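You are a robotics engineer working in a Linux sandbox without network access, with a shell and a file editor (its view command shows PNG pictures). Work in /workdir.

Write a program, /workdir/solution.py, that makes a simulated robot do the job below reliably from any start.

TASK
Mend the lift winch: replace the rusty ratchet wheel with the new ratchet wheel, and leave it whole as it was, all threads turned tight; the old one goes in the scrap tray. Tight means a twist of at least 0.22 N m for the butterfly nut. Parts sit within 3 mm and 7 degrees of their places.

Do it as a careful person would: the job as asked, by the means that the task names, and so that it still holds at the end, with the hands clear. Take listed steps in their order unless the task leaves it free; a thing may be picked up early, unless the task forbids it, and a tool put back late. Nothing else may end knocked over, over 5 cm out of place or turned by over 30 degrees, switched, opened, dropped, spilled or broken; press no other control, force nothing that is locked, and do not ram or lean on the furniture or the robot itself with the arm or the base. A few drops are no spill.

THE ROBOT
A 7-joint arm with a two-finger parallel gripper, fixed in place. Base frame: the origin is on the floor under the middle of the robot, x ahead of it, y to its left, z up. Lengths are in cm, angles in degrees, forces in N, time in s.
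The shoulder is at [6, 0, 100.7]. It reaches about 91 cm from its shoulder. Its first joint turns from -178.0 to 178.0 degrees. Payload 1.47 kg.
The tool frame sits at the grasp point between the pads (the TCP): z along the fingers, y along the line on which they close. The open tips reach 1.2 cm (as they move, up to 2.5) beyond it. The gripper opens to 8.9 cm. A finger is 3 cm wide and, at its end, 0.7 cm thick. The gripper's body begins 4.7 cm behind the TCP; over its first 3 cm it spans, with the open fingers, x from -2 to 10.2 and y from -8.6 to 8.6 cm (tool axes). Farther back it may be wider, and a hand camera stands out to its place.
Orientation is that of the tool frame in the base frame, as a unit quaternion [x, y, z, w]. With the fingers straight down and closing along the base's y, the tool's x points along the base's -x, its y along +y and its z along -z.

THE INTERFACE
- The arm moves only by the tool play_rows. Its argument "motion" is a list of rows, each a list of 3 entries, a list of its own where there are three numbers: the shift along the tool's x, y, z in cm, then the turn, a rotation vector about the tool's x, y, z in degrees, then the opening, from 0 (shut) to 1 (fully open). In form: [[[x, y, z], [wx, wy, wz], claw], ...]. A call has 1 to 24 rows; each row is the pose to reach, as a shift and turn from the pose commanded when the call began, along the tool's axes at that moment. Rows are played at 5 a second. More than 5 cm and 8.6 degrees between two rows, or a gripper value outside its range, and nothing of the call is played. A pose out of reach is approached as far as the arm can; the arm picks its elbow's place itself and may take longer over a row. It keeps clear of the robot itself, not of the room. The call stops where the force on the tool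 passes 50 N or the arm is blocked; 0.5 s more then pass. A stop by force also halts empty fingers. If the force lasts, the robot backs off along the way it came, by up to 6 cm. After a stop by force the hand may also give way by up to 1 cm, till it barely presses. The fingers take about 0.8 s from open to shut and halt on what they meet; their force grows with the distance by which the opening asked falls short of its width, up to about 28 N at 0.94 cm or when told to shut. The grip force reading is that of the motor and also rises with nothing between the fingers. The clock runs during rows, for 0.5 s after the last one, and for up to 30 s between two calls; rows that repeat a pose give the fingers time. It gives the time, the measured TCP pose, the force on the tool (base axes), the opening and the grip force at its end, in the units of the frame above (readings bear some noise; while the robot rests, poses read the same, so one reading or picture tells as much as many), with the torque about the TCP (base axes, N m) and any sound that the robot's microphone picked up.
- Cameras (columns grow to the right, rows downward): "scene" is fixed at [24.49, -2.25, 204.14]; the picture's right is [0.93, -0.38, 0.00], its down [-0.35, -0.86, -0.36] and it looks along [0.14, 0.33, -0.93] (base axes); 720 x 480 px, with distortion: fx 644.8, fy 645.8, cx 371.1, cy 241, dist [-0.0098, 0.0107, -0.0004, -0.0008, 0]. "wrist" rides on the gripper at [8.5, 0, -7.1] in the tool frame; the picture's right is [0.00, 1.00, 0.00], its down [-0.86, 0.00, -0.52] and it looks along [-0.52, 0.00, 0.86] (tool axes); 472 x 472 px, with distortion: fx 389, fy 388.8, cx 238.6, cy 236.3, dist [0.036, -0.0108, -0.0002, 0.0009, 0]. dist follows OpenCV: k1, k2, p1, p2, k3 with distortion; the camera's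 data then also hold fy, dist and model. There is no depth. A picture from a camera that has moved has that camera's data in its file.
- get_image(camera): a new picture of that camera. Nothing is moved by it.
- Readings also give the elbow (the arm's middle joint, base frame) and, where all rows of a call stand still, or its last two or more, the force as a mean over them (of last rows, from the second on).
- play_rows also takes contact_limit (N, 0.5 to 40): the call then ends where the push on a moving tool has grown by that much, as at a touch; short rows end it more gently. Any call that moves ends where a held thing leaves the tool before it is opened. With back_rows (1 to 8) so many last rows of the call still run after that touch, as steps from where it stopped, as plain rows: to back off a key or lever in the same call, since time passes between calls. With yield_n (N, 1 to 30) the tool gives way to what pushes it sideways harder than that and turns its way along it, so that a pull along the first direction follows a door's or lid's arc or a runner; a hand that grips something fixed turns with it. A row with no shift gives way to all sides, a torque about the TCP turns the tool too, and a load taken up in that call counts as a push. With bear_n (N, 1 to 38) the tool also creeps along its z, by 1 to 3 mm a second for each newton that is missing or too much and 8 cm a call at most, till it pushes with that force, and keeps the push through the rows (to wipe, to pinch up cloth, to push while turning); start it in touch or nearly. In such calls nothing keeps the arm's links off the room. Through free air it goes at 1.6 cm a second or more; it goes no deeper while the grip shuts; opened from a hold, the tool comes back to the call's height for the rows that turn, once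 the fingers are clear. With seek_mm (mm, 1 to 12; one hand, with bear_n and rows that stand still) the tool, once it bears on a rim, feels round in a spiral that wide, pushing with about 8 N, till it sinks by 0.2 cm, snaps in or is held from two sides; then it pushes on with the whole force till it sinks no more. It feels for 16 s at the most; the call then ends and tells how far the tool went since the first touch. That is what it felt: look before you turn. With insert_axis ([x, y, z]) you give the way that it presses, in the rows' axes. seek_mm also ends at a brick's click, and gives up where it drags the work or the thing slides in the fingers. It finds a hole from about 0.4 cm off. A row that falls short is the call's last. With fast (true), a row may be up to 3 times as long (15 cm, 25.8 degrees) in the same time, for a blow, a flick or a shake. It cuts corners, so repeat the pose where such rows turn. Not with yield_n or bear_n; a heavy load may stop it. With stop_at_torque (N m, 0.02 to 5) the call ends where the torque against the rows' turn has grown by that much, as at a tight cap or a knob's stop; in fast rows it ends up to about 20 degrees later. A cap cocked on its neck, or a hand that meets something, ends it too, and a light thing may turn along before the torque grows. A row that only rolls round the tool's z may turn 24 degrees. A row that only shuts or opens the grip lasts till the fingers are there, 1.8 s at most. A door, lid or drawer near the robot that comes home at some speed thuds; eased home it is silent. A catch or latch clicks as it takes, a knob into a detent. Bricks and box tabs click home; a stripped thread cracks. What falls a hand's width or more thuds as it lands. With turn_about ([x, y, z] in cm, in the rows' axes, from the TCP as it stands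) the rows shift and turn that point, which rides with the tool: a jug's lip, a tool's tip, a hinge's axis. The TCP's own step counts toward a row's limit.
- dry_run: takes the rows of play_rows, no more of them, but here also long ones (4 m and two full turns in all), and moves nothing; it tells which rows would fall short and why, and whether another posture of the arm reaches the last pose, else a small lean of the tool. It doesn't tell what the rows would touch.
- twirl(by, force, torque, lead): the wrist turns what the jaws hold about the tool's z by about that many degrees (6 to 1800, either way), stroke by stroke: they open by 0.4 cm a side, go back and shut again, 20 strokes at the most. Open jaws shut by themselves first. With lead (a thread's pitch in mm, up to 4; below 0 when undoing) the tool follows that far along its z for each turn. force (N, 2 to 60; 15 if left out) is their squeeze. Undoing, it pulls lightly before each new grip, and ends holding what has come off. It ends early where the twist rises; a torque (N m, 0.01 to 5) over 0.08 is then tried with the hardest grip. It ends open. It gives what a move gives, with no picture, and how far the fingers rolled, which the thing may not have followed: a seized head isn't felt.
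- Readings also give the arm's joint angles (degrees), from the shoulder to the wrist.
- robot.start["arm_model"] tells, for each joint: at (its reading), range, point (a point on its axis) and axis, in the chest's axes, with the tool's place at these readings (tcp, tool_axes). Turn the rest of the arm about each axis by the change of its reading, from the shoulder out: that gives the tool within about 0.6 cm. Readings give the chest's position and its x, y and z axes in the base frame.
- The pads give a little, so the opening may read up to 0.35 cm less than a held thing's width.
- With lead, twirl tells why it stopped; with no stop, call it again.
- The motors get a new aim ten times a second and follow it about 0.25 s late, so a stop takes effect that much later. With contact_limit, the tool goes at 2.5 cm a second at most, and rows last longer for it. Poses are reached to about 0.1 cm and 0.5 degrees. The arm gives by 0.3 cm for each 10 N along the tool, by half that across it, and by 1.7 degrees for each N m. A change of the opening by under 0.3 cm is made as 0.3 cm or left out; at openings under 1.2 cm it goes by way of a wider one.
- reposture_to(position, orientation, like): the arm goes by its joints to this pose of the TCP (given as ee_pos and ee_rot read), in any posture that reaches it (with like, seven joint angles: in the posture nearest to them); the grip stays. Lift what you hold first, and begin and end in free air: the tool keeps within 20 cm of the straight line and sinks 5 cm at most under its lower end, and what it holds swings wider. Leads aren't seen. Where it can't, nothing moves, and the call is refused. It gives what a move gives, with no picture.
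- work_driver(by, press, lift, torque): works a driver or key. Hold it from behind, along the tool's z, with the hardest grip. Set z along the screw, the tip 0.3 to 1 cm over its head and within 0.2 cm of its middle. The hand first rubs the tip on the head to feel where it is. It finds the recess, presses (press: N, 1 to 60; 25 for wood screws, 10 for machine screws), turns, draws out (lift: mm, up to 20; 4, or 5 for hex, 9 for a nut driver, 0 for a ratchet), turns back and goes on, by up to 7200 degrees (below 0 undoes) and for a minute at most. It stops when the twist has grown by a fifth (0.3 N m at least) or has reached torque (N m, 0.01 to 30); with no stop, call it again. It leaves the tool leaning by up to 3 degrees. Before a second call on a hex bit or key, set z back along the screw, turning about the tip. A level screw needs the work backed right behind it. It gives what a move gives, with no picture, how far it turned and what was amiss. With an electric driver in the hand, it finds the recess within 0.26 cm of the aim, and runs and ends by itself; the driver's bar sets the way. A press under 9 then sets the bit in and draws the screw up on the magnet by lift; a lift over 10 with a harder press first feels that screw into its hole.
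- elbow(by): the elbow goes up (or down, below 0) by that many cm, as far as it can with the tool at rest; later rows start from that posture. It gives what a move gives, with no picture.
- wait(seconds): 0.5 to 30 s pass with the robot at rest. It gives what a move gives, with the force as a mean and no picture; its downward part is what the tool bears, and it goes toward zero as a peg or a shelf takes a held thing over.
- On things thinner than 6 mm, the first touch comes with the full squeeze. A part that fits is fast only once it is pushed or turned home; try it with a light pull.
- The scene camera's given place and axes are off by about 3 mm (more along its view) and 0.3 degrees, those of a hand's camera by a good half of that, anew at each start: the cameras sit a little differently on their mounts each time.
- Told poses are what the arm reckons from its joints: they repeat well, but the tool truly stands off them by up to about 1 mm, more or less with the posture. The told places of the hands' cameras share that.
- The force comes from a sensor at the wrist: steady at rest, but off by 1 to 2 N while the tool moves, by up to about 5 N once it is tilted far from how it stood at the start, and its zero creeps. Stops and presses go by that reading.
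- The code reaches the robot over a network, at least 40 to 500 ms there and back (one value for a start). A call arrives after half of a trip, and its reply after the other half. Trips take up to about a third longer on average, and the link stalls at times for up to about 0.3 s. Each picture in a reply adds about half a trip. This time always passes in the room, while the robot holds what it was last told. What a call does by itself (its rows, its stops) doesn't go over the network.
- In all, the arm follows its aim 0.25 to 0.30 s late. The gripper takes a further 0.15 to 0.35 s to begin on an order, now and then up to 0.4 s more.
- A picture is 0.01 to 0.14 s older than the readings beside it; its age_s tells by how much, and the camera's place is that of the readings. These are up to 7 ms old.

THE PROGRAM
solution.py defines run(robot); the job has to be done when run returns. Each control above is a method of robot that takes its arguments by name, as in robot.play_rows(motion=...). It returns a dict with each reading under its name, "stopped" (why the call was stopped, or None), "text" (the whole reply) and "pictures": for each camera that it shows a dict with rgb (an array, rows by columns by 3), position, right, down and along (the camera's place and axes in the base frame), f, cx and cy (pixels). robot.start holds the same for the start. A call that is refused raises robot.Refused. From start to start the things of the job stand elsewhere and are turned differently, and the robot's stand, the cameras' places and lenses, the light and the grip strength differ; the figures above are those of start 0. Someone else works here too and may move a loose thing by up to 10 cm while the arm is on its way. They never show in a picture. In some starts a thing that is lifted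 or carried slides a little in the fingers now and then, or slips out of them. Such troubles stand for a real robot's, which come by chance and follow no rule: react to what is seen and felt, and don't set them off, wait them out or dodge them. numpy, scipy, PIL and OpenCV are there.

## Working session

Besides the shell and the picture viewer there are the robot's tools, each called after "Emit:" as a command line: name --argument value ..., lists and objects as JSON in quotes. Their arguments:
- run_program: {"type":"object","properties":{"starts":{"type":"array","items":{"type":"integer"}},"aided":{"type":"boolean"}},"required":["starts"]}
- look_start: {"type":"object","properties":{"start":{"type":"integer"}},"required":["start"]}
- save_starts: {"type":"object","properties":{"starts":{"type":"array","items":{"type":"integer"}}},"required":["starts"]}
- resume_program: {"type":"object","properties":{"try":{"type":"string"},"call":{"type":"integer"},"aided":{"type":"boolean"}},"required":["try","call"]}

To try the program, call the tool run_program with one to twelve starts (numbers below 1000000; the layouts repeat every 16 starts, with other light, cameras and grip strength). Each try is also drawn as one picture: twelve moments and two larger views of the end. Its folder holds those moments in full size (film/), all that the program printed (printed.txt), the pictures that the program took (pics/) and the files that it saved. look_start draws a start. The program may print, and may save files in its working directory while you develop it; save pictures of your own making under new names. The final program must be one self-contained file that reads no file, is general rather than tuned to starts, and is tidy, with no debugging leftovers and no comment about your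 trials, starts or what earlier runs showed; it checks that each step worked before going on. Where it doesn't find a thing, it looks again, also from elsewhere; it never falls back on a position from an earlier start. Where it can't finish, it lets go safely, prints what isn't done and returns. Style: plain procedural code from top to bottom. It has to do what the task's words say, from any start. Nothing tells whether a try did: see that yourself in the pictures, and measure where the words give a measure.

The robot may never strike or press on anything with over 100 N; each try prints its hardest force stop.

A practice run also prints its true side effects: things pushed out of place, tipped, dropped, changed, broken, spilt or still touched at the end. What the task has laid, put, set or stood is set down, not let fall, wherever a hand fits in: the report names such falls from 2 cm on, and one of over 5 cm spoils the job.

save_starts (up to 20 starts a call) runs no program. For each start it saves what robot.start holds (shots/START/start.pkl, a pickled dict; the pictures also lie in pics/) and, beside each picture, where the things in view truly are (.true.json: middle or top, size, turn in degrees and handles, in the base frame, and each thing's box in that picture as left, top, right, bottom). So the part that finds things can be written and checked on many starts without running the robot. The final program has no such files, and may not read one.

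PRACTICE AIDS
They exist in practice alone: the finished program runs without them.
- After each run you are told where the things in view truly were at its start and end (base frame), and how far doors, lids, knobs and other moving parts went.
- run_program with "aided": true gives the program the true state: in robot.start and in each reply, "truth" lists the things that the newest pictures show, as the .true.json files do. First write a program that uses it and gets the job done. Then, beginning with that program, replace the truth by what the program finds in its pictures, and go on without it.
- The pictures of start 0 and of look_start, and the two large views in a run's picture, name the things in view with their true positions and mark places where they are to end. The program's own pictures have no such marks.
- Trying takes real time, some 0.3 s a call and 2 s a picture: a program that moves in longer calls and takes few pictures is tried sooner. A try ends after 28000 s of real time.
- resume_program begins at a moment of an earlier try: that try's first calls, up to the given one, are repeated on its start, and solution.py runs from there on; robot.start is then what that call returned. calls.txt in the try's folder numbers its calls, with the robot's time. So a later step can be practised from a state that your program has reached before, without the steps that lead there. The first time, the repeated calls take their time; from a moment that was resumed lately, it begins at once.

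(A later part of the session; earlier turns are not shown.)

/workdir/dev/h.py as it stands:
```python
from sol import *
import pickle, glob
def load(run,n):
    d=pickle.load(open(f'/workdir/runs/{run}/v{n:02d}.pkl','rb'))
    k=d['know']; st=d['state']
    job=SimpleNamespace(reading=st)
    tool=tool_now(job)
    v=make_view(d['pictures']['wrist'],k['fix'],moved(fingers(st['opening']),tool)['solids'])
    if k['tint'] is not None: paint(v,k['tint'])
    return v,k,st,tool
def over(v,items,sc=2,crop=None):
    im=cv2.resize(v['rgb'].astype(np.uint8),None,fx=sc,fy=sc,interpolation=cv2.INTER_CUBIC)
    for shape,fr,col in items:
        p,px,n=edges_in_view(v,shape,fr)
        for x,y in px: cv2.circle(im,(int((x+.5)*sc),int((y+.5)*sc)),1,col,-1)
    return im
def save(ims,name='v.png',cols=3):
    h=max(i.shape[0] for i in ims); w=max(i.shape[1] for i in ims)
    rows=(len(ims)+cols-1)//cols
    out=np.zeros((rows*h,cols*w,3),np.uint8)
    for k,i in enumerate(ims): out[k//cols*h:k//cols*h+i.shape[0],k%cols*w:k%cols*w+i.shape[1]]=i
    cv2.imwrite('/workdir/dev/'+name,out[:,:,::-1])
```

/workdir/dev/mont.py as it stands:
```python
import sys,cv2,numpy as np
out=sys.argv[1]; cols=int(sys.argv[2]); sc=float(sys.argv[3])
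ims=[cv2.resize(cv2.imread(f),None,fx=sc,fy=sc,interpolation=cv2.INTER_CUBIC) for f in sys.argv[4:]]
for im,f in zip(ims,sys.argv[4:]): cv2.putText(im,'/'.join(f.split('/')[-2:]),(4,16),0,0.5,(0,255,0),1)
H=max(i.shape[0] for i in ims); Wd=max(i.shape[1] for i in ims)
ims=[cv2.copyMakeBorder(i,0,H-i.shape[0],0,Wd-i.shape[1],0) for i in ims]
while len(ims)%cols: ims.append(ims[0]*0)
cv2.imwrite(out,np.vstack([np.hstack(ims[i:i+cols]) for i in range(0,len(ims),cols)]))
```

```bash
cd /workdir && cut -c1-230 runs/011_start0/printed.txt | head -50; echo ......; sed -e 's/ j=\[[^]]*\]//' runs/011_start9/printed.txt | cut -c1-210 | head -230
```

```text
rough winch [37.31 40.71 72.66] ypr [-44.7   0.    0. ] 0.8212435245513916
   [v01] t=7.3
near winch [37.39 40.33 73.33] ypr [-44.7   0.    0. ] 0.8231445550918579
   [v02] t=12.2
   [v03] t=14.2
   [v04] t=17.5
   [v05] t=20.7
   [v06] t=22.8
winch [37.51 40.36 73.7 ] ypr [-44.7   0.    0. ] 0.7533807158470154 fix [ 0.02  0.05 -0.04] ypr [-0.1  0.   0.1]
wings crank's nut [0.01 0.01 0.02] ypr [0. 0. 0.] [0.76 0.47 0.44 0.39 0.39 0.37 0.37 0.34]
felt 0.3182590495558486
winch [37.51 40.36 74.02] ypr [-44.6   0.    0. ] 0.7553294897079468 fix [ 0.01  0.22 -0.31] ypr [-0.2  0.1  0.1]
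wings crank's nut [0.01 0.01 0.02] ypr [0. 0. 0.] [0.75 0.46 0.44 0.39 0.38 0.36 0.36 0.35]
wings guard's nut [ 0.01  0.01 -0.03] ypr [0.1 0.  0. ] [0.79 0.46 0.41 0.39 0.35 0.34 0.32 0.31]
new wheel [24.84 45.38 74.02] ypr [88.3  0.   0. ] 0.9587170481681824
scrap tray [55.92 24.91 74.02] ypr [135.1   0.    0. ] 0.8608949780464172
===== remove crank's nut 30.2
wings crank's nut 0.0 t=40.0 p=[37.45, 40.31, 86.55] yaw=-44.8 F=[-0.9, -0.6, -0.3] T=[-0.05, 0.02, -0.05] op=0.41 j=[81, 17, -31, 116, 12, 50, 89]
wings crank's nut 0.06 t=49.1 p=[37.48, 40.29, 86.59] yaw=-38.1 F=[-1.5, -1.9, 0.4] T=[-0.05, 0.06, -0.02] op=0.41 j=[74, 16, -24, 116, 9, 50, 84]
wings crank's nut 0.13 t=56.0 p=[37.5, 40.29, 86.67] yaw=-38.1 F=[-1.7, -1.6, 0.6] T=[-0.06, 0.07, 0.0] op=0.41 j=[73, 16, -22, 116, 8, 50, 84]
wings crank's nut 0.19 t=63.7 p=[37.46, 40.32, 86.69] yaw=-38.0 F=[-1.8, -1.9, 0.3] T=[-0.08, 0.03, 0.01] op=0.41 j=[69, 15, -18, 116, 6, 50, 85]
wings crank's nut 0.25 t=70.5 p=[37.49, 40.29, 86.77] yaw=-38.1 F=[-1.5, -2.1, 0.3] T=[-0.06, 0.06, -0.02] op=0.41 j=[65, 15, -14, 116, 5, 50, 87]
wings crank's nut 0.31 t=77.7 p=[37.46, 40.33, 86.87] yaw=-38.2 F=[-1.6, -2.3, 0.8] T=[-0.01, 0.09, -0.03] op=0.41 j=[63, 15, -12, 116, 4, 50, 87]
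wings crank's nut 0.38 t=84.5 p=[37.47, 40.3, 86.91] yaw=-37.9 F=[-1.8, -1.7, 0.1] T=[-0.11, 0.02, -0.01] op=0.41 j=[62, 15, -10, 116, 4, 50, 88]
wings crank's nut 0.44 t=91.5 p=[37.49, 40.3, 86.99] yaw=-38.1 F=[-1.0, -1.3, 0.2] T=[-0.06, 0.04, 0.02] op=0.41 j=[60, 15, -9, 116, 3, 50, 88]
wings crank's nut 0.5 t=99.3 p=[37.47, 40.3, 86.99] yaw=-38.0 F=[-1.6, -2.1, 0.4] T=[-0.04, 0.04, 0.0] op=0.41 j=[56, 14, -4, 116, 1, 50, 89]
wings crank's nut 0.56 t=106.5 p=[37.47, 40.32, 87.09] yaw=-38.1 F=[-1.0, -1.0, 0.2] T=[-0.01, 0.02, 0.0] op=0.41 j=[56, 14, -5, 115, 2, 51, 89]
wings crank's nut 0.63 t=114.3 p=[37.49, 40.31, 87.12] yaw=-37.8 F=[-1.3, -1.8, -0.1] T=[-0.05, 0.05, 0.0] op=0.41 j=[50, 14, 2, 116, 0, 50, 90]
lift t=118.0 p=[37.5, 40.31, 87.18] yaw=142.1 F=[-0.6, -1.6, -0.2] T=[-0.02, 0.02, 0.04] op=0.41 j=[32, 15, 21, 115, -7, 51, -85]
wings crank's nut 0.69 t=122.7 p=[37.48, 40.32, 87.25] yaw=-37.9 F=[-1.3, -1.9, -0.3] T=[-0.06, 0.03, 0.03] op=0.41 j=[48, 14, 4, 115, -2, 51, 91]
   !! 130.8 heard: thud
   !! 130.8 stopped in row 6: the held thing left the tool; the commanded pose is now the measured one
the crank's nut slipped out of the fingers; looking for it
   [v07] t=138.0
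hunt crank's nut [47.56 56.53 74.02] ypr [86.3  0.   0. ] 0.45 [([40.7, 37.0, 80.9], -45.0, 0), ([47.2, 56.1, 74.8], 60.0, 90)]
   [v08] t=143.8
hunt crank's nut [47.32 56.6  74.02] ypr [73.3  0.   0. ] 0.56 [([40.7, 37.0, 80.9], -45.0, 0), ([47.2, 56.1, 74.8], 60.0, 90)]
   [v09] t=147.4
close crank's nut [47.34 56.51 74.02] ypr [70.4  0.   0. ] 0.46 [([40.7, 37.0, 80.9], -45.0, 0), ([47.2, 56.1, 74.8], 60.0, 90)]
  searched [47.63 56.23 74.02] ypr [101.6   0.    0. ] 0.5
   [v10] t=152.4
hunt crank's nut None 0.0 [([40.7, 37.0, 80.9], -45.0, 0), ([47.2, 56.1, 74.8], 60.0, 90)]
   [v11] t=155.9
hunt crank's nut None 0.0 [([40.7, 37.0, 80.9], -45.0, 0), ([47.2, 56.1, 74.8], 60.0, 90)]
   [v12] t=161.6
hunt crank's nut [45.64 34.99 74.02] ypr [70.2  0.   0. ] 0.56 [([40.7, 37.0, 80.9], -45.0, 0), ([47.2, 56.1, 74.8], 60.0, 90)]
   [v13] t=165.0
close crank's nut [45.36 35.22 74.02] ypr [69.9  0.   0. ] 0.0 [([40.7, 37.0, 80.9], -45.0, 0), ([47.2, 56.1, 74.8], 60.0, 90)]
  searched [36.09 31.82 74.02] ypr [156.9   0.    0. ] 0.48
   [v14] t=170.2
......
rough winch [41.08 44.01 73.71] ypr [-45.   0.   0.] 0.7862332463264465
   [v01] t=9.1
near winch [40.9  43.94 73.49] ypr [-44.8   0.    0. ] 0.8014708161354065
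   [v02] t=15.3
   [v03] t=18.4
   [v04] t=22.6
   [v05] t=26.8
   [v06] t=29.9
winch [41.02 43.83 73.74] ypr [-44.8   0.    0. ] 0.7441127300262451 fix [ 0.03 -0.04  0.04] ypr [0.  0.1 0. ]
wings crank's nut [-0.01  0.01  0.05] ypr [0.2 0.  0. ] [0.75 0.48 0.41 0.37 0.36 0.36 0.35 0.34]
felt 0.2864589991196027
winch [41.02 43.83 74.03] ypr [-44.8   0.    0. ] 0.7442976832389832 fix [ 0.03  0.11 -0.21] ypr [-0.   0.1 -0. ]
wings crank's nut [-0.01  0.01  0.05] ypr [0.2 0.  0. ] [0.74 0.46 0.41 0.37 0.36 0.36 0.35 0.33]
wings guard's nut [0.01 0.01 0.  ] ypr [0.2 0.  0. ] [0.77 0.44 0.4  0.38 0.33 0.33 0.32 0.31]
new wheel [52.45 44.23 74.03] ypr [-0.7  0.   0. ] 0.9266079068183899
scrap tray [59.36 28.35 74.03] ypr [135.   0.   0.] 0.7784105539321899
===== remove crank's nut 39.3
wings crank's nut 0.0 t=51.9 p=[40.99, 43.9, 86.61] yaw=-44.8 F=[-0.7, 0.7, 0.0] T=[-0.02, -0.01, -0.13] op=0.4
wings crank's nut 0.06 t=61.5 p=[40.99, 43.84, 86.56] yaw=-38.8 F=[-0.1, 0.2, 0.2] T=[-0.03, 0.02, 0.0] op=0.4
wings crank's nut 0.13 t=69.4 p=[40.99, 43.86, 86.66] yaw=-38.5 F=[0.0, 0.5, 0.1] T=[0.0, -0.01, 0.0] op=0.4
wings crank's nut 0.19 t=77.1 p=[41.03, 43.83, 86.78] yaw=-38.5 F=[0.3, 0.8, 0.3] T=[0.0, -0.04, -0.01] op=0.4
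wings crank's nut 0.25 t=85.0 p=[41.05, 43.82, 86.76] yaw=-38.6 F=[0.4, 1.0, -0.1] T=[0.01, -0.04, -0.01] op=0.4
wings crank's nut 0.31 t=92.8 p=[41.01, 43.83, 86.85] yaw=-38.5 F=[0.5, 0.7, 0.0] T=[0.01, 0.0, -0.01] op=0.4
wings crank's nut 0.38 t=100.8 p=[41.02, 43.83, 86.88] yaw=-38.6 F=[0.0, 0.5, 0.0] T=[0.0, -0.04, 0.0] op=0.4
wings crank's nut 0.44 t=108.8 p=[41.04, 43.8, 86.95] yaw=-38.6 F=[0.4, 0.6, -0.2] T=[0.0, -0.01, 0.01] op=0.4
wings crank's nut 0.5 t=117.3 p=[41.02, 43.83, 87.04] yaw=-38.6 F=[0.8, 1.0, -0.1] T=[0.02, 0.0, 0.01] op=0.4
wings crank's nut 0.56 t=125.2 p=[41.01, 43.83, 87.09] yaw=-38.6 F=[-0.2, 0.1, 0.0] T=[-0.02, -0.01, 0.01] op=0.4
wings crank's nut 0.63 t=133.2 p=[41.0, 43.85, 87.18] yaw=-38.7 F=[0.8, 1.2, 0.1] T=[0.01, -0.03, 0.0] op=0.4
lift t=137.5 p=[41.12, 43.73, 87.23] yaw=141.9 F=[2.0, -1.5, 0.2] T=[-0.03, -0.03, 0.0] op=0.4
wings crank's nut 0.69 t=142.6 p=[41.02, 43.83, 87.29] yaw=-38.4 F=[0.2, 0.3, 0.0] T=[0.01, 0.02, 0.0] op=0.4
   [v07] t=151.7
held crank's nut was [-0.   -0.    3.69] ypr [   0.    0. -180.] now [0.11 0.02 3.69] ypr [ -0.1   0.  180. ] 0.67 [([44.3, 40.6, 80.9], -45.0, 0), ([48.7, 53.1, 82.0], -38.0, 0)]
still free 122 0
lay crank's nut True 0.042799079571253174 [([44.3, 40.6, 80.9], -45.0, 0), ([48.8, 53.1, 75.0], -38.0, 0)]
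===== remove crank 159.4
draw crank t=170.4 p=[38.25, 46.58, 83.92] yaw=135.2 F=[-0.3, 0.2, -0.1] T=[-0.02, -0.06, -0.04] op=1.82
   [v08] t=176.9
held crank was [-3.89  0.    3.69] ypr [180.    0.1 180. ] now [-3.89  0.02  3.6 ] ypr [179.7   1.3 180. ] 0.56 [([22.3, 54.0, 83.5], -45.0, 15)]
still free 54 0
lay crank True 0.12510356123340216 [([22.4, 53.9, 76.6], -45.0, 13)]
===== remove guard's nut 184.7
wings guard's nut 0.0 t=202.3 p=[44.25, 40.58, 83.63] yaw=-44.7 F=[-0.1, 0.5, 0.0] T=[-0.01, 0.0, 0.0] op=0.4
wings guard's nut 0.06 t=212.4 p=[44.27, 40.61, 83.71] yaw=-43.2 F=[0.5, 0.1, 0.0] T=[-0.02, -0.01, -0.03] op=0.4
wings guard's nut 0.13 t=220.3 p=[44.23, 40.6, 83.82] yaw=-43.3 F=[-0.9, -0.7, -0.1] T=[-0.04, 0.02, 0.0] op=0.4
wings guard's nut 0.19 t=228.1 p=[44.31, 40.59, 83.88] yaw=-43.4 F=[-1.5, -1.4, 0.1] T=[-0.02, -0.01, -0.01] op=0.4
wings guard's nut 0.25 t=235.8 p=[44.25, 40.58, 83.88] yaw=-43.3 F=[-1.0, -1.1, 0.2] T=[-0.02, -0.01, -0.01] op=0.4
wings guard's nut 0.31 t=243.5 p=[44.23, 40.62, 84.0] yaw=-43.3 F=[-0.3, -0.2, 0.0] T=[-0.02, -0.03, -0.01] op=0.4
wings guard's nut 0.38 t=251.7 p=[44.27, 40.58, 84.0] yaw=-43.3 F=[-0.6, -0.2, 0.2] T=[-0.02, 0.0, 0.0] op=0.4
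wings guard's nut 0.44 t=259.4 p=[44.26, 40.61, 84.05] yaw=-43.2 F=[-0.7, -0.5, -0.1] T=[-0.05, 0.01, 0.01] op=0.4
wings guard's nut 0.5 t=267.5 p=[44.27, 40.58, 84.15] yaw=-43.3 F=[-0.5, 0.0, 0.1] T=[-0.03, -0.03, 0.0] op=0.4
wings guard's nut 0.56 t=275.4 p=[44.27, 40.58, 84.19] yaw=-43.3 F=[-0.8, -0.5, -0.1] T=[0.0, -0.04, 0.0] op=0.4
wings guard's nut 0.63 t=283.4 p=[44.26, 40.59, 84.24] yaw=-43.3 F=[-1.7, -1.5, -0.1] T=[-0.04, 0.0, 0.0] op=0.4
lift t=288.0 p=[44.32, 40.52, 84.31] yaw=136.8 F=[-0.4, -1.6, 0.0] T=[-0.06, -0.01, 0.01] op=0.4
wings guard's nut 0.69 t=292.8 p=[44.24, 40.59, 84.37] yaw=-43.4 F=[-0.8, -0.4, -0.1] T=[-0.02, -0.02, -0.02] op=0.4
   [v09] t=301.3
held guard's nut was [-0.   -0.    3.69] ypr [   0.    0. -180.] now [0.17 0.07 3.69] ypr [  0.2   0.  180. ] 0.53 [([45.2, 28.4, 82.1], -43.0, 0), ([48.8, 53.1, 75.0], -39.0, 0)]
still free 113 0
lay guard's nut True 0.05311619235159526 [([45.4, 28.3, 75.0], -43.0, 0), ([48.8, 53.1, 75.0], -39.0, 0)]
===== remove ratchet guard 308.9
draw ratchet guard t=320.4 p=[42.15, 42.7, 80.48] yaw=135.3 F=[-0.1, 0.2, 0.0] T=[-0.04, -0.07, 0.02] op=5.81
   [v10] t=327.0
held ratchet guard was [ 1.59 -0.    2.41] ypr [180.   0. 180.] now [ 1.56 -0.01  2.45] ypr [-179.9    0.  -180. ] 0.91 [([31.4, 60.4, 81.9], -45.0, 0)]
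still free 156 0
lay ratchet guard True 0.013947590969351609 [([31.4, 60.4, 75.0], -45.0, 0)]
===== remove rusty wheel 334.7
draw rusty wheel t=346.2 p=[41.02, 43.85, 81.54] yaw=120.3 F=[0.2, 0.3, 0.2] T=[-0.02, -0.02, 0.0] op=2.41
   [v11] t=353.9
close scrap tray [59.38 28.26 74.03] ypr [135.   0.   0.] 0.79 [([59.4, 28.3, 75.4], -45.0, 0)]
lay rusty wheel True 0.050032916262352956 [([59.4, 28.3, 75.5], -60.0, 0)]
   [v12] t=363.5
===== install new wheel 363.5
   [v13] t=367.4
close new wheel [52.39 44.15 74.03] ypr [-1.  0.  0.] 0.92 [([52.4, 44.2, 75.1], 89.0, 0)]
   [v14] t=378.7
held new wheel was [ 0.03 -0.    3.46] ypr [ 45.3  -0.  180. ] now [0.04 0.02 3.46] ypr [ 45.  -0. 180.] 0.82 [([40.9, 43.9, 86.5], 136.0, 0)]
local winch [-0.01 -0.02  0.  ] -0.14 0.87
feel new wheel 0 [0. 0. 0.] 0.03 err [ 0.02 -0.04] t=387.6 p=[41.04, 43.75, 81.52] yaw=90.2 F=[-0.5, -0.4, 0.3] T=[-0.03, -0.06, -0.01] op=2.41 [([41.0, 43.9, 79.1], 135.0, 0)]
   [v15] t=391.1
seated new wheel [0.03 0.01 0.05] ypr [ 0.2  0.1 -0.1] 0.9 [([41.0, 43.9, 79.1], 135.0, 0)]
===== install ratchet guard 391.1
   [v16] t=394.5
close ratchet guard [30.29 61.61 74.03] ypr [-44.7   0.    0. ] 0.98 [([31.4, 60.5, 74.9], -45.0, 0)]
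   [v17] t=406.0
held ratchet guard was [ 1.63 -0.    2.44] ypr [180.    0.2 180. ] now [1.66 0.03 2.49] ypr [-180.     0.2 -180. ] 0.91 [([42.2, 42.7, 86.3], -45.0, 0)]
local winch [-0.01 -0.03  0.  ] -0.01 0.7
feel ratchet guard 0 [0. 0. 0.] -0.04 err [0.08 0.01] t=413.2 p=[42.28, 42.67, 80.47] yaw=135.5 F=[-0.1, 0.5, 0.2] T=[-0.09, -0.07, 0.0] op=5.81 [([42.2, 42.7, 79.0], -45.0, 0)]
   [v18] t=416.5
seated ratchet guard [0.03 0.07 0.05] ypr [ 0.3  0.1 -0.2] 0.85 [([42.2, 42.7, 78.9], -45.0, 0)]
===== install guard's nut 416.5
   [v19] t=419.6
close guard's nut [45.41 28.2  74.03] ypr [137.3   0.    0. ] 0.9 [([45.4, 28.2, 75.0], -43.0, 0), ([48.8, 53.1, 75.0], -39.0, 0)]
   [v20] t=430.5
held guard's nut was [ 0.03 -0.    3.6 ] ypr [   0.    -0.1 -180. ] now [ 0.09 -0.03  3.6 ] ypr [ -0.   -0.1 180. ] 0.77 [([44.3, 40.6, 83.8], -45.0, 0), ([48.8, 53.1, 75.0], -39.0, 0)]
local winch [ 0.   -0.04  0.  ] 0.06 0.56
feel guard's nut 0 [0. 0. 0.] 0.78 err [-0.03  0.02] t=436.1 p=[44.32, 40.54, 84.31] yaw=135.2 F=[-0.2, -0.2, 0.3] T=[0.01, -0.04, 0.02] op=0.4 [([44.3, 40.6, 81.7], -45.0, 0), ([48.8, 53.1, 75.0], -39.0, 0)]
wings guard's nut 0.76 t=442.9 p=[44.24, 40.59, 84.48] yaw=135.3 F=[0.1, 0.0, 0.1] T=[0.02, -0.02, 0.01] op=0.4
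wings guard's nut 0.7 t=450.9 p=[44.27, 40.59, 84.35] yaw=136.6 F=[0.0, 0.2, 0.2] T=[-0.01, -0.05, -0.02] op=0.4
wings guard's nut 0.64 t=458.7 p=[44.26, 40.58, 84.34] yaw=136.8 F=[-0.3, 0.0, 0.1] T=[0.0, -0.06, 0.01] op=0.4
wings guard's nut 0.57 t=466.6 p=[44.27, 40.58, 84.21] yaw=136.8 F=[-0.3, 0.1, 0.2] T=[-0.02, -0.04, 0.03] op=0.4
wings guard's nut 0.51 t=474.1 p=[44.28, 40.56, 84.19] yaw=136.9 F=[0.4, 0.8, 0.1] T=[0.0, -0.05, 0.01] op=0.4
wings guard's nut 0.45 t=481.9 p=[44.25, 40.61, 84.17] yaw=136.8 F=[-0.5, -0.2, 0.1] T=[-0.03, -0.04, -0.04] op=0.4
wings guard's nut 0.39 t=489.8 p=[44.28, 40.58, 84.08] yaw=136.9 F=[-0.4, -0.2, 0.2] T=[0.0, -0.03, 0.04] op=0.4
wings guard's nut 0.32 t=497.8 p=[44.24, 40.59, 84.03] yaw=136.7 F=[0.3, 0.8, 0.2] T=[-0.01, -0.05, -0.01] op=0.4
wings guard's nut 0.26 t=505.4 p=[44.25, 40.58, 83.93] yaw=136.8 F=[-0.2, 0.3, 0.0] T=[-0.04, -0.07, 0.04] op=0.4
snug 0.04 t=511.3 p=[44.35, 40.48, 83.87] yaw=-43.5 F=[1.4, -2.3, 0.1] T=[-0.01, -0.01, 0.05] op=0.4 [([44.3, 40.6, 81.1], 137.0, 0), ([48.8, 53.1, 75.0], -39.0, 0)]
wings guard's nut 0.2 t=516.6 p=[44.27, 40.6, 83.92] yaw=136.8 F=[-1.7, -1.6, 0.5] T=[-0.06, -0.05, 0.01] op=0.4
snug 0.01 t=522.5 p=[44.34, 40.5, 83.83] yaw=-43.8 F=[1.7, -1.8, 0.1] T=[0.0, -0.04, 0.02] op=0.4 [([44.3, 40.6, 81.1], -44.0, 0), ([48.8, 53.1, 75.0], -39.0, 0)]
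wings guard's nut 0.14 t=527.8 p=[44.26, 40.59, 83.85] yaw=136.7 F=[-0.4, -0.4, 0.1] T=[-0.03, -0.04, 0.01] op=0.4
snug 0.03 t=533.6 p=[44.35, 40.5, 83.78] yaw=-43.4 F=[1.0, -2.4, 0.0] T=[0.0, -0.05, 0.04] op=0.4 [([44.3, 40.6, 81.0], 137.0, 0), ([48.8, 53.1, 75.0], -39.0, 0)]
wings guard's nut 0.07 t=538.4 p=[44.26, 40.58, 83.78] yaw=136.7 F=[0.4, 0.8, 0.1] T=[0.02, -0.08, -0.01] op=0.4
snug 0.03 t=544.6 p=[44.34, 40.52, 83.71] yaw=-43.6 F=[1.4, -2.2, 0.1] T=[0.02, -0.06, 0.04] op=0.4 [([44.3, 40.6, 80.9], -43.0, 0), ([48.8, 53.1, 75.0], -39.0, 0)]
wings guard's nut 0.01 t=549.6 p=[44.28, 40.58, 83.69] yaw=136.6 F=[-0.4, 0.1, 0.1] T=[-0.02, -0.05, 0.02] op=0.4
snug -0.07 t=553.0 p=[44.29, 40.58, 83.68] yaw=123.8 F=[-0.3, 0.1, 0.2] T=[0.04, -0.01, -0.06] op=0.4 [([44.3, 40.6, 80.9], -56.0, 0), ([48.8, 53.1, 75.0], -39.0, 0)]
snug -0.04 t=556.1 p=[44.29, 40.58, 83.68] yaw=122.4 F=[-0.4, 0.3, 0.3] T=[-0.1, -0.1, -0.03] op=0.4 [([44.3, 40.6, 80.9], -58.0, 0), ([48.8, 53.1, 75.0], -39.0, 0)]
snug -0.05 t=559.2 p=[44.29, 40.58, 83.68] yaw=121.1 F=[-0.9, 0.4, 0.2] T=[-0.2, -0.17, -0.04] op=0.4 [([44.3, 40.6, 80.9], -59.0, 0), ([48.8, 53.1, 75.0], -39.0, 0)]
snug -0.02 t=562.2 p=[44.29, 40.58, 83.68] yaw=118.8 F=[-0.7, 1.2, 0.1] T=[-0.13, -0.1, -0.01] op=0.4 [([44.3, 40.6, 80.9], -61.0, 0), ([48.8, 53.1, 75.0], -39.0, 0)]
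wings guard's nut 0.0 t=566.2 p=[44.27, 40.62, 83.64] yaw=118.8 F=[1.0, 0.7, 0.0] T=[0.19, 0.03, -0.04] op=0.4
snug -0.04 t=569.1 p=[44.28, 40.62, 83.64] yaw=117.9 F=[-0.5, 0.8, 0.2] T=[-0.01, -0.08, -0.03] op=0.4 [([44.3, 40.6, 80.9], -62.0, 0), ([48.8, 53.1, 75.0], -39.0, 0)]
snug -0.13 t=572.1 p=[44.28, 40.62, 83.64] yaw=116.9 F=[0.0, 0.1, 0.1] T=[0.16, 0.06, -0.12] op=0.4 [([44.3, 40.6, 80.9], -63.0, 0), ([48.8, 53.1, 75.0], -39.0, 0)]
snug -0.13 t=575.1 p=[44.28, 40.62, 83.64] yaw=115.5 F=[0.1, -1.0, 0.2] T=[0.1, -0.02, -0.12] op=0.4 [([44.3, 40.6, 80.9], -64.0, 0), ([48.8, 53.1, 75.0], -39.0, 0)]
snug -0.14 t=578.1 p=[44.28, 40.62, 83.64] yaw=115.0 F=[0.3, 0.0, 0.1] T=[0.26, 0.07, -0.13] op=0.4 [([44.3, 40.6, 80.9], -65.0, 0), ([48.8, 53.1, 75.0], -39.0, 0)]
wings guard's nut 0.0 t=581.9 p=[44.29, 40.6, 83.66] yaw=115.0 F=[-0.8, 0.1, 0.5] T=[-0.24, -0.15, -0.04] op=0.4
snug -0.14 t=584.9 p=[44.3, 40.6, 83.66] yaw=113.8 F=[-1.1, -0.7, 1.2] T=[-0.21, -0.12, -0.13] op=0.4 [([44.3, 40.6, 80.9], -66.0, 0), ([48.8, 53.1, 75.0], -39.0, 0)]
snug -0.07 t=588.1 p=[44.3, 40.6, 83.66] yaw=113.3 F=[-0.3, 1.2, 0.1] T=[-0.04, -0.09, -0.06] op=0.4 [([44.3, 40.6, 80.9], -67.0, 0), ([48.8, 53.1, 75.0], -39.0, 0)]
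snug -0.15 t=591.1 p=[44.3, 40.6, 83.66] yaw=112.4 F=[0.1, -0.1, 0.3] T=[0.27, 0.05, -0.14] op=0.4 [([44.3, 40.6, 80.9], -68.0, 0), ([48.8, 53.1, 75.0], -39.0, 0)]
snug -0.09 t=594.1 p=[44.3, 40.6, 83.66] yaw=111.5 F=[-0.2, 1.7, 0.1] T=[-0.08, -0.08, -0.08] op=0.4 [([44.3, 40.6, 80.9], -69.0, 0), ([48.8, 53.1, 75.0], -39.0, 0)]
wings guard's nut 0.0 t=597.9 p=[44.3, 40.58, 83.71] yaw=111.5 F=[0.6, -0.3, 0.1] T=[0.28, 0.05, -0.08] op=0.4
snug -0.17 t=600.8 p=[44.3, 40.58, 83.71] yaw=110.0 F=[-1.0, 0.0, 1.1] T=[-0.27, -0.13, -0.16] op=0.4 [([44.3, 40.6, 80.9], -70.0, 0), ([48.8, 53.1, 75.0], -39.0, 0)]
snug -0.2 t=603.8 p=[44.3, 40.58, 83.71] yaw=109.0 F=[0.0, -0.4, 0.1] T=[0.27, 0.05, -0.19] op=0.4 [([44.3, 40.6, 80.9], -71.0, 0), ([48.8, 53.1, 75.0], -39.0, 0)]
snug -0.13 t=606.8 p=[44.3, 40.58, 83.71] yaw=107.8 F=[-0.4, 1.1, 0.2] T=[-0.25, -0.14, -0.12] op=0.4 [([44.3, 40.6, 80.9], -72.0, 0), ([48.8, 53.1, 75.0], -39.0, 0)]
snug -0.18 t=609.8 p=[44.3, 40.58, 83.71] yaw=106.8 F=[0.2, 0.4, 0.2] T=[0.27, -0.02, -0.17] op=0.4 [([44.3, 40.6, 80.9], -73.0, 0), ([48.8, 53.1, 75.0], -39.0, 0)]
wings guard's nut 0.0 t=613.6 p=[44.3, 40.57, 83.64] yaw=107.1 F=[1.7, 1.8, 0.1] T=[0.2, -0.04, -0.13] op=0.4
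snug -0.08 t=616.8 p=[44.31, 40.57, 83.62] yaw=105.7 F=[0.5, 1.1, 0.1] T=[0.14, -0.03, -0.07] op=0.4 [([44.3, 40.6, 80.9], -74.0, 0), ([48.8, 53.1, 75.0], -39.0, 0)]
snug -0.2 t=619.9 p=[44.31, 40.57, 83.62] yaw=104.1 F=[0.3, 0.2, 0.2] T=[0.31, 0.02, -0.19] op=0.4 [([44.3, 40.6, 80.9], -76.0, 0), ([48.8, 53.1, 75.0], -39.0, 0)]
snug -0.26 t=623.1 p=[44.31, 40.58, 83.63] yaw=103.1 F=[-0.3, -0.2, 0.4] T=[0.3, 0.03, -0.25] op=0.4 [([44.3, 40.6, 80.9], -77.0, 0), ([48.8, 53.1, 75.0], -39.0, 0)]
snug -0.2 t=626.4 p=[44.31, 40.59, 83.63] yaw=102.2 F=[-0.2, 1.4, 0.1] T=[-0.26, -0.07, -0.19] op=0.4 [([44.3, 40.6, 80.9], -78.0, 0), ([48.8, 53.1, 75.0], -39.0, 0)]
wings guard's nut 0.0 t=630.0 p=[44.3, 40.57, 83.74] yaw=102.3 F=[-0.3, -2.8, 2.0] T=[-0.07, -0.09, -0.27] op=0.4
snug -0.22 t=633.1 p=[44.3, 40.59, 83.74] yaw=101.6 F=[-0.1, 0.0, 0.2] T=[0.29, 0.0, -0.21] op=0.4 [([44.3, 40.6, 80.9], -79.0, 0), ([48.8, 53.1, 75.0], -39.0, 0)]
snug -0.28 t=636.1 p=[44.3, 40.59, 83.74] yaw=100.4 F=[-1.3, -1.0, 1.7] T=[-0.18, -0.07, -0.27] op=0.4 [([44.3, 40.6, 80.9], -80.0, 0), ([48.8, 53.1, 75.0], -39.0, 0)]
snug -0.21 t=639.0 p=[44.29, 40.6, 83.74] yaw=99.4 F=[-1.1, -0.5, 1.4] T=[-0.13, -0.07, -0.2] op=0.4 [([44.3, 40.6, 80.9], -81.0, 0), ([48.8, 53.1, 75.0], -39.0, 0)]
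snug -0.23 t=642.2 p=[44.29, 40.6, 83.74] yaw=98.1 F=[-0.9, 0.1, 1.4] T=[-0.32, -0.07, -0.22] op=0.4 [([44.3, 40.6, 80.9], -82.0, 0), ([48.8, 53.1, 75.0], -39.0, 0)]
wings guard's nut 0.0 t=646.2 p=[44.29, 40.58, 83.61] yaw=98.3 F=[0.8, 0.5, 0.2] T=[0.29, -0.04, -0.16] op=0.4
snug -0.13 t=649.3 p=[44.29, 40.59, 83.61] yaw=97.0 F=[0.3, 2.0, 0.2] T=[0.02, -0.09, -0.12] op=0.4 [([44.3, 40.6, 80.9], -83.0, 0), ([48.8, 53.1, 75.0], -39.0, 0)]
snug -0.23 t=652.4 p=[44.29, 40.6, 83.61] yaw=95.9 F=[-0.8, -0.4, 1.3] T=[-0.27, -0.06, -0.22] op=0.4 [([44.3, 40.6, 80.9], -84.0, 0), ([48.8, 53.1, 75.0], -39.0, 0)]
snug -0.23 t=655.6 p=[44.28, 40.62, 83.61] yaw=94.8 F=[-0.8, -1.1, 1.5] T=[-0.18, -0.02, -0.22] op=0.4 [([44.3, 40.6, 80.9], -85.0, 0), ([48.8, 53.1, 75.0], -39.0, 0)]
snug -0.21 t=658.7 p=[44.3, 40.62, 83.61] yaw=94.0 F=[0.2, 1.2, 0.1] T=[0.29, -0.06, -0.2] op=0.4 [([44.3, 40.6, 80.9], -86.0, 0), ([48.8, 53.1, 75.0], -39.0, 0)]
wings guard's nut 0.0 t=662.3 p=[44.28, 40.54, 83.67] yaw=94.2 F=[0.4, -1.2, 0.8] T=[0.11, -0.09, -0.27] op=0.4
snug 0.01 t=665.4 p=[44.27, 40.56, 83.67] yaw=93.3 F=[0.4, 2.7, 0.2] T=[-0.16, -0.1, 0.02] op=0.4 [([44.3, 40.6, 80.9], -87.0, 0), ([48.8, 53.1, 75.0], -39.0, 0)]
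snug -0.12 t=668.5 p=[44.27, 40.57, 83.67] yaw=92.1 F=[0.0, 0.9, 0.2] T=[0.27, -0.07, -0.11] op=0.4 [([44.3, 40.6, 80.9], -88.0, 0), ([48.8, 53.1, 75.0], -39.0, 0)]
snug -0.01 t=671.5 p=[44.27, 40.58, 83.67] yaw=91.7 F=[-0.6, 1.0, 0.7] T=[-0.3, -0.06, 0.0] op=0.4 [([44.3, 40.6, 80.9], -88.0, 0), ([48.8, 53.1, 75.0], -39.0, 0)]
snug 0.0 t=674.7 p=[44.29, 40.6, 83.67] yaw=90.9 F=[0.0, 1.3, 0.0] T=[0.25, -0.08, 0.01] op=0.4 [([44.3, 40.6, 80.9], -89.0, 0), ([48.8, 53.1, 75.0], -39.0, 0)]
wings guard's nut 0.0 t=678.6 p=[44.3, 40.55, 83.69] yaw=90.9 F=[0.5, -1.0, 0.2] T=[0.21, -0.09, -0.03] op=0.4
snug 0.07 t=681.5 p=[44.3, 40.58, 83.69] yaw=90.6 F=[-0.3, 0.4, 0.6] T=[-0.33, -0.07, 0.08] op=0.4 [([44.3, 40.6, 80.9], -89.0, 0), ([48.8, 53.1, 75.0], -39.0, 0)]
snug 0.69 t=684.4 p=[44.29, 40.58, 83.69] yaw=87.7 F=[0.6, 0.5, 0.2] T=[0.16, -0.08, 0.7] op=0.53 [([44.3, 40.6, 80.9], -90.0, 0), ([48.8, 53.1, 75.0], -39.0, 0)]
   [v21] t=688.2
seated guard's nut [ 0.02 -0.    0.07] ypr [2.2 0.  0.1] 0.74 [([44.3, 40.6, 80.9], -90.0, 0), ([48.8, 53.1, 75.0], -39.0, 0)]
===== install crank 688.2
   [v22] t=692.3
close crank [26.15 50.24 74.35] ypr [-44.2 -12.8  -0. ] 0.85 [([22.4, 53.9, 76.5], -45.0, 13)]
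   [v23] t=703.1
held crank was [-3.89  0.    3.72] ypr [180.   0. 180.] now [-3.9   0.07  3.72] ypr [179.7   0.  180. ] 0.55 [([37.7, 47.0, 88.6], -45.0, 0)]
local winch [ 0.02 -0.    0.  ] -0.06 0.72
feel crank 0 [0. 0. 0.] 0.03 err [0.01 0.02] t=710.7 p=[38.26, 46.6, 83.98] yaw=135.0 F=[-0.6, 0.0, -1.9] T=[-0.06, -0.14, 0.0] op=1.82 [([37.7, 47.1, 83.5], -45.0, 0)]
   [v24] t=714.0
seated crank [-0.06  0.07  0.23] ypr [-0.1 -0.4 -0.1] 0.68 [([37.7, 47.2, 83.4], -45.0, 2)]
===== install crank's nut 714.0
   [v25] t=717.3
close crank's nut [48.9  53.05 74.03] ypr [141.2   0.    0. ] 0.84 [([44.3, 40.6, 80.9], -90.0, 0), ([48.8, 53.1, 75.0], -39.0, 0)]
   [v26] t=728.1
held crank's nut was [ 0.03 -0.    3.66] ypr [   0.     0.1 -180. ] now [0.03 0.01 3.66] ypr [   0.1    0.1 -180. ] 0.52 [([44.3, 40.6, 80.9], -90.0, 0), ([41.0, 43.9, 86.6], -45.0, 0)]
local winch [ 0.05 -0.01  0.  ] 0.05 0.69
feel crank's nut 0 [0. 0. 0.] 0.83 err [ 0.03 -0.03] t=734.1 p=[41.06, 43.79, 87.32] yaw=135.0 F=[-0.5, -0.2, 0.4] T=[0.03, -0.1, -0.01] op=0.4 [([44.3, 40.6, 80.9], -90.0, 0), ([41.0, 43.8, 84.6], -45.0, 0)]
wings crank's nut 0.76 t=741.3 p=[41.0, 43.84, 87.32] yaw=135.0 F=[-0.2, 0.5, 0.1] T=[-0.03, -0.08, 0.0] op=0.4
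wings crank's nut 0.7 t=749.1 p=[41.02, 43.84, 87.28] yaw=141.4 F=[-0.6, -0.1, 0.3] T=[-0.04, -0.08, 0.0] op=0.4
wings crank's nut 0.64 t=757.2 p=[40.99, 43.85, 87.21] yaw=141.2 F=[-0.2, 0.8, 0.2] T=[-0.03, -0.1, -0.01] op=0.4
wings crank's nut 0.57 t=765.0 p=[41.05, 43.82, 87.17] yaw=141.0 F=[-0.7, -0.1, 0.4] T=[-0.07, -0.09, 0.0] op=0.4
wings crank's nut 0.51 t=774.4 p=[41.03, 43.82, 87.21] yaw=141.4 F=[-1.0, -0.4, 2.1] T=[-0.07, -0.07, 0.01] op=0.4
wings crank's nut 0.45 t=782.2 p=[41.02, 43.85, 86.96] yaw=141.1 F=[-0.5, 0.1, 0.0] T=[-0.08, -0.07, -0.01] op=0.4
wings crank's nut 0.39 t=790.1 p=[41.04, 43.83, 87.01] yaw=141.1 F=[-0.8, -0.1, 0.0] T=[-0.05, -0.1, -0.02] op=0.4
wings crank's nut 0.32 t=797.8 p=[41.02, 43.83, 86.93] yaw=141.2 F=[-0.6, 0.3, 0.2] T=[-0.04, -0.11, -0.01] op=0.4
wings crank's nut 0.26 t=806.0 p=[41.04, 43.82, 86.82] yaw=141.4 F=[-1.0, -0.5, 0.1] T=[-0.07, -0.07, 0.0] op=0.4
snug 0.03 t=811.8 p=[41.07, 43.78, 86.77] yaw=-38.8 F=[1.9, -0.3, 0.1] T=[-0.03, -0.12, 0.03] op=0.4 [([44.3, 40.6, 80.9], -90.0, 0), ([41.0, 43.8, 84.1], 141.0, 0)]
wings crank's nut 0.2 t=816.8 p=[41.0, 43.84, 86.75] yaw=141.1 F=[-1.2, -0.5, 0.3] T=[-0.08, -0.07, 0.01] op=0.4
snug 0.03 t=822.6 p=[41.11, 43.77, 86.69] yaw=-39.4 F=[1.7, -0.5, 0.1] T=[-0.05, -0.15, 0.03] op=0.4 [([44.3, 40.6, 80.9], -90.0, 0), ([41.0, 43.8, 84.0], -39.0, 0)]
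wings crank's nut 0.14 t=827.7 p=[41.02, 43.83, 86.74] yaw=141.5 F=[-0.8, -0.4, 0.1] T=[-0.07, -0.05, 0.01] op=0.4
snug 0.02 t=833.5 p=[41.06, 43.8, 86.68] yaw=-39.2 F=[1.8, -0.6, 0.1] T=[-0.05, -0.12, 0.02] op=0.4 [([44.3, 40.6, 80.9], -90.0, 0), ([41.0, 43.8, 83.9], 141.0, 0)]
wings crank's nut 0.07 t=839.2 p=[41.02, 43.84, 86.63] yaw=141.2 F=[-0.3, 0.6, 0.0] T=[-0.05, -0.09, 0.01] op=0.4
snug -0.13 t=846.6 p=[41.06, 43.81, 86.58] yaw=-25.9 F=[-1.2, -0.7, 2.1] T=[-0.08, -0.07, -0.13] op=0.4 [([44.3, 40.6, 80.9], -90.0, 0), ([41.0, 43.8, 83.9], -26.0, 0)]
snug -0.15 t=849.7 p=[41.06, 43.81, 86.58] yaw=-27.8 F=[-0.5, 0.3, 0.2] T=[-0.03, -0.1, -0.15] op=0.4 [([44.3, 40.6, 80.9], -90.0, 0), ([41.0, 43.8, 83.9], -28.0, 0)]
snug -0.17 t=853.0 p=[41.06, 43.81, 86.58] yaw=-31.3 F=[-0.6, 0.5, 0.1] T=[-0.07, -0.08, -0.17] op=0.4 [([44.3, 40.6, 80.9], -90.0, 0), ([41.0, 43.8, 83.9], -31.0, 0)]
wings crank's nut 0.01 t=858.0 p=[40.99, 43.85, 86.59] yaw=148.7 F=[-0.2, 0.6, 0.1] T=[-0.05, -0.09, -0.07] op=0.4
snug -0.12 t=861.0 p=[40.99, 43.85, 86.59] yaw=146.4 F=[-0.6, 0.2, 0.2] T=[-0.09, -0.11, -0.12] op=0.4 [([44.3, 40.6, 80.9], -90.0, 0), ([41.0, 43.8, 83.9], -34.0, 0)]
snug -0.22 t=864.0 p=[40.99, 43.85, 86.59] yaw=145.0 F=[-0.8, 0.4, 0.1] T=[-0.05, -0.1, -0.22] op=0.4 [([44.3, 40.6, 80.9], -90.0, 0), ([41.0, 43.8, 83.9], -35.0, 0)]
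snug -0.21 t=867.1 p=[41.0, 43.86, 86.59] yaw=143.2 F=[-0.5, 0.6, 0.2] T=[-0.06, -0.08, -0.21] op=0.4 [([44.3, 40.6, 80.9], -90.0, 0), ([41.0, 43.8, 83.9], -37.0, 0)]
snug -0.14 t=870.2 p=[40.99, 43.86, 86.59] yaw=140.8 F=[-0.8, 0.6, 0.0] T=[-0.07, -0.08, -0.14] op=0.4 [([44.3, 40.6, 80.9], -90.0, 0), ([41.0, 43.8, 83.9], -39.0, 0)]
wings crank's nut 0.0 t=874.0 p=[41.02, 43.83, 86.54] yaw=141.0 F=[-0.4, 0.6, 0.2] T=[-0.07, -0.1, -0.11] op=0.4
snug -0.03 t=877.0 p=[40.98, 43.86, 86.54] yaw=138.8 F=[-2.0, 1.1, 0.1] T=[0.0, -0.12, -0.03] op=0.4 [([44.3, 40.6, 80.9], -90.0, 0), ([41.0, 43.8, 83.9], -41.0, 0)]
snug -0.11 t=880.0 p=[40.98, 43.86, 86.54] yaw=138.1 F=[-1.0, 0.2, 0.3] T=[-0.01, -0.12, -0.11] op=0.4 [([44.3, 40.6, 80.9], -90.0, 0), ([41.0, 43.8, 83.9], -42.0, 0)]
snug 0.03 t=883.1 p=[40.95, 43.91, 86.52] yaw=137.0 F=[-2.1, 1.4, 0.4] T=[-0.05, -0.08, 0.03] op=0.4 [([44.3, 40.6, 80.9], -90.0, 0), ([41.0, 43.8, 83.9], -43.0, 0)]
snug -0.02 t=886.0 p=[40.96, 43.9, 86.52] yaw=136.7 F=[-0.6, 0.1, 0.3] T=[-0.07, -0.1, -0.02] op=0.4 [([44.3, 40.6, 80.9], -90.0, 0), ([41.0, 43.8, 83.9], -43.0, 0)]
wings crank's nut 0.0 t=890.0 p=[41.02, 43.84, 86.53] yaw=136.7 F=[0.4, 1.2, 0.4] T=[-0.01, -0.12, 0.0] op=0.4
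snug 0.1 t=893.1 p=[41.0, 43.87, 86.53] yaw=136.2 F=[-0.5, 0.1, 0.2] T=[-0.05, -0.1, 0.1] op=0.4 [([44.3, 40.6, 80.9], -90.0, 0), ([41.0, 43.8, 83.9], -43.0, 0)]
snug 0.59 t=896.2 p=[41.0, 43.87, 86.53] yaw=133.1 F=[-0.1, -0.1, 0.2] T=[-0.04, -0.1, 0.59] op=0.43 [([44.3, 40.6, 80.9], -90.0, 0), ([41.0, 43.8, 83.9], -46.0, 0)]
   [v27] t=899.3
seated crank's nut [ 0.   -0.03  0.02] ypr [ 1.2 -0.   0. ] 0.77 [([44.3, 40.6, 80.9], -90.0, 0), ([41.0, 43.8, 83.9], -46.0, 0)]
The new wheel is in, the rusty one is in the tray, and both nuts are tight.
```

```bash
cd /workdir && grep -n "t=12[2-9]\|t=13[0-9]" runs/011_start0/plays.txt | cut -c1-330; python3 dev/mont.py dev/v.png 3 1.3 runs/011_start0/v09.jpg runs/011_start0/v15.jpg runs/011_start0/v14.jpg; cd dev; python3 - <<'E'
from h import *
v,k,st,tool=load('011_start0',15)
print([t for t in st['truth'] if 'nut' in t['name']])
E
```

```text
40:14 {} t=122.7 p=[37.48, 40.32, 87.25] yaw=-37.9 F=[-1.3, -1.9, -0.3] T=[-0.06, 0.03, 0.03] op=0.41 j=[48, 14, 4, 115, -2, 51, 91] err=[-0.03 -0.04 -0.01] load=None []
41:8 {} t=124.9 p=[37.48, 40.33, 87.3] yaw=142.1 F=[-0.8, -1.7, 0.1] T=[-0.1, 0.05, 0.01] op=0.41 j=[30, 15, 23, 115, -8, 51, -85] err=[-0.03 -0.03  0.04] load=None []
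42:7 {'contact_limit': 4} t=127.0 p=[37.53, 40.38, 88.11] yaw=142.1 F=[0.2, 0.1, -0.6] T=[0.0, 0.02, 0.0] op=0.41 j=[30, 15, 23, 115, -7, 52, -85] err=[ 0.02  0.02 -0.05] load=None []
43:1 {} t=128.9 p=[37.52, 40.34, 90.85] yaw=142.1 F=[0.2, 0.2, 0.0] T=[-0.03, 0.02, 0.01] op=0.41 j=[30, 12, 24, 113, -6, 56, -86] err=[ 0.01 -0.02 -0.17] load=crank's nut []
44:6 {} t=130.8 p=[43.79, 51.69, 86.67] yaw=142.1 F=[-0.1, -0.1, -0.4] T=[0.01, -0.02, 0.02] op=0.0 j=[39, 41, 21, 78, -15, 64, -80] err=[0. 0. 0.] load=crank's nut ['heard: thud', 'stopped in row 6: the held thing left the tool; the commanded pose is now the measured one']
45:24 {} t=137.1 p=[37.8, 45.61, 97.12] yaw=-44.4 F=[0.1, 0.2, -0.3] T=[-0.03, 0.0, 0.01] op=8.88 j=[58, 16, -4, 96, 1, 68, 99] err=[-0.03 -0.05  0.1 ] load=None []
46:1 {} t=138.0 p=[37.79, 45.6, 97.12] yaw=-44.4 F=[0.0, 0.1, -0.3] T=[-0.01, 0.0, 0.01] op=8.88 j=[58, 16, -4, 96, 1, 68, 99] err=[-0.04 -0.06  0.1 ] load=None ['mean force: [0.11, 0.21, -0.16]']
[{'name': 'butterfly nut', 'centre': [40.7, 37.0, 80.9], 'size': [3.7, 1.7, 2.1], 'yaw': -45.0, 'tilt': 0, 'foot_top_z': [79.9, 82.0]}, {'name': 'butterfly nut', 'centre': [47.2, 56.1, 74.8], 'size': [3.7, 1.7, 2.1], 'yaw': 60.0, 'tilt': 90, 'foot_top_z': [73.5, 76.2]}]
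```

View /workdir/dev/v.png

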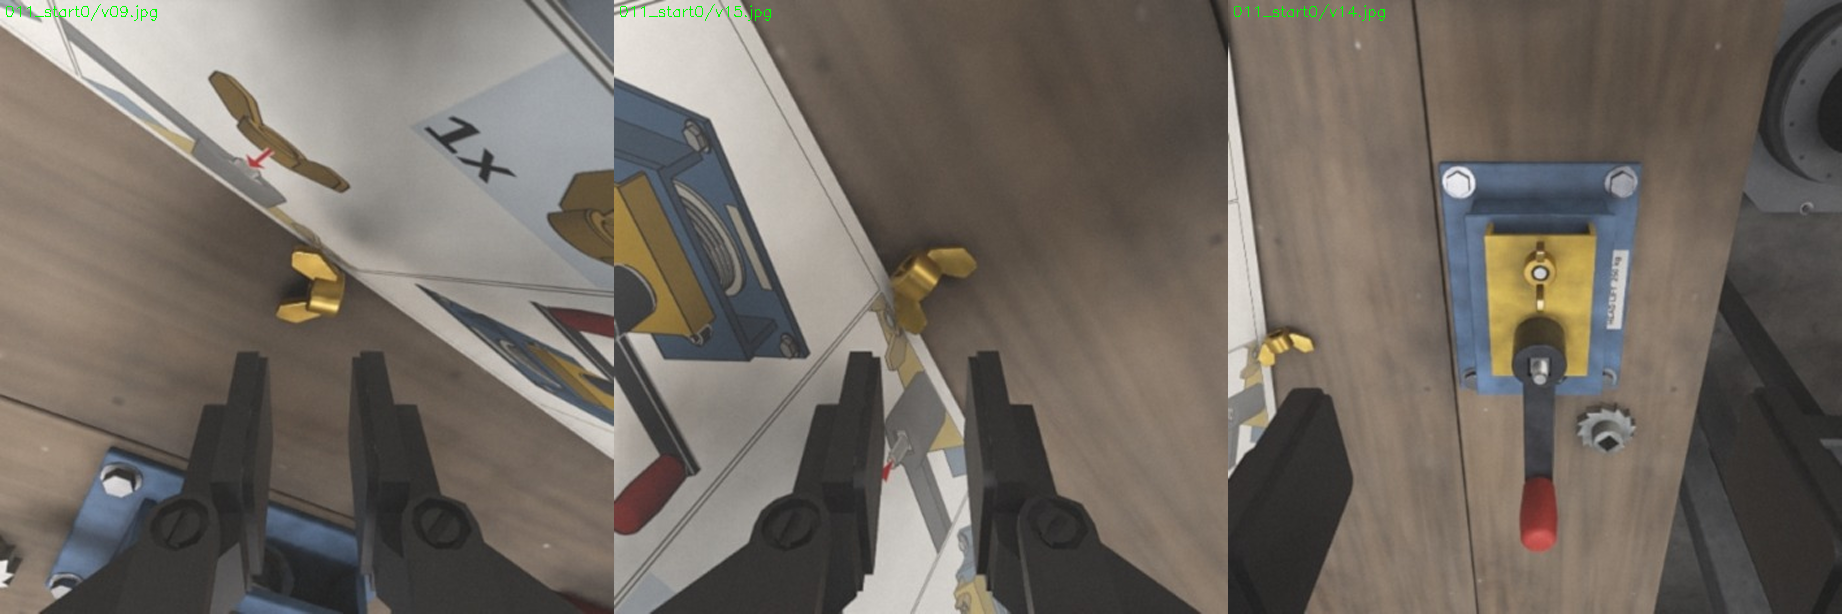

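View /workdir/runs/011_start9/film.png

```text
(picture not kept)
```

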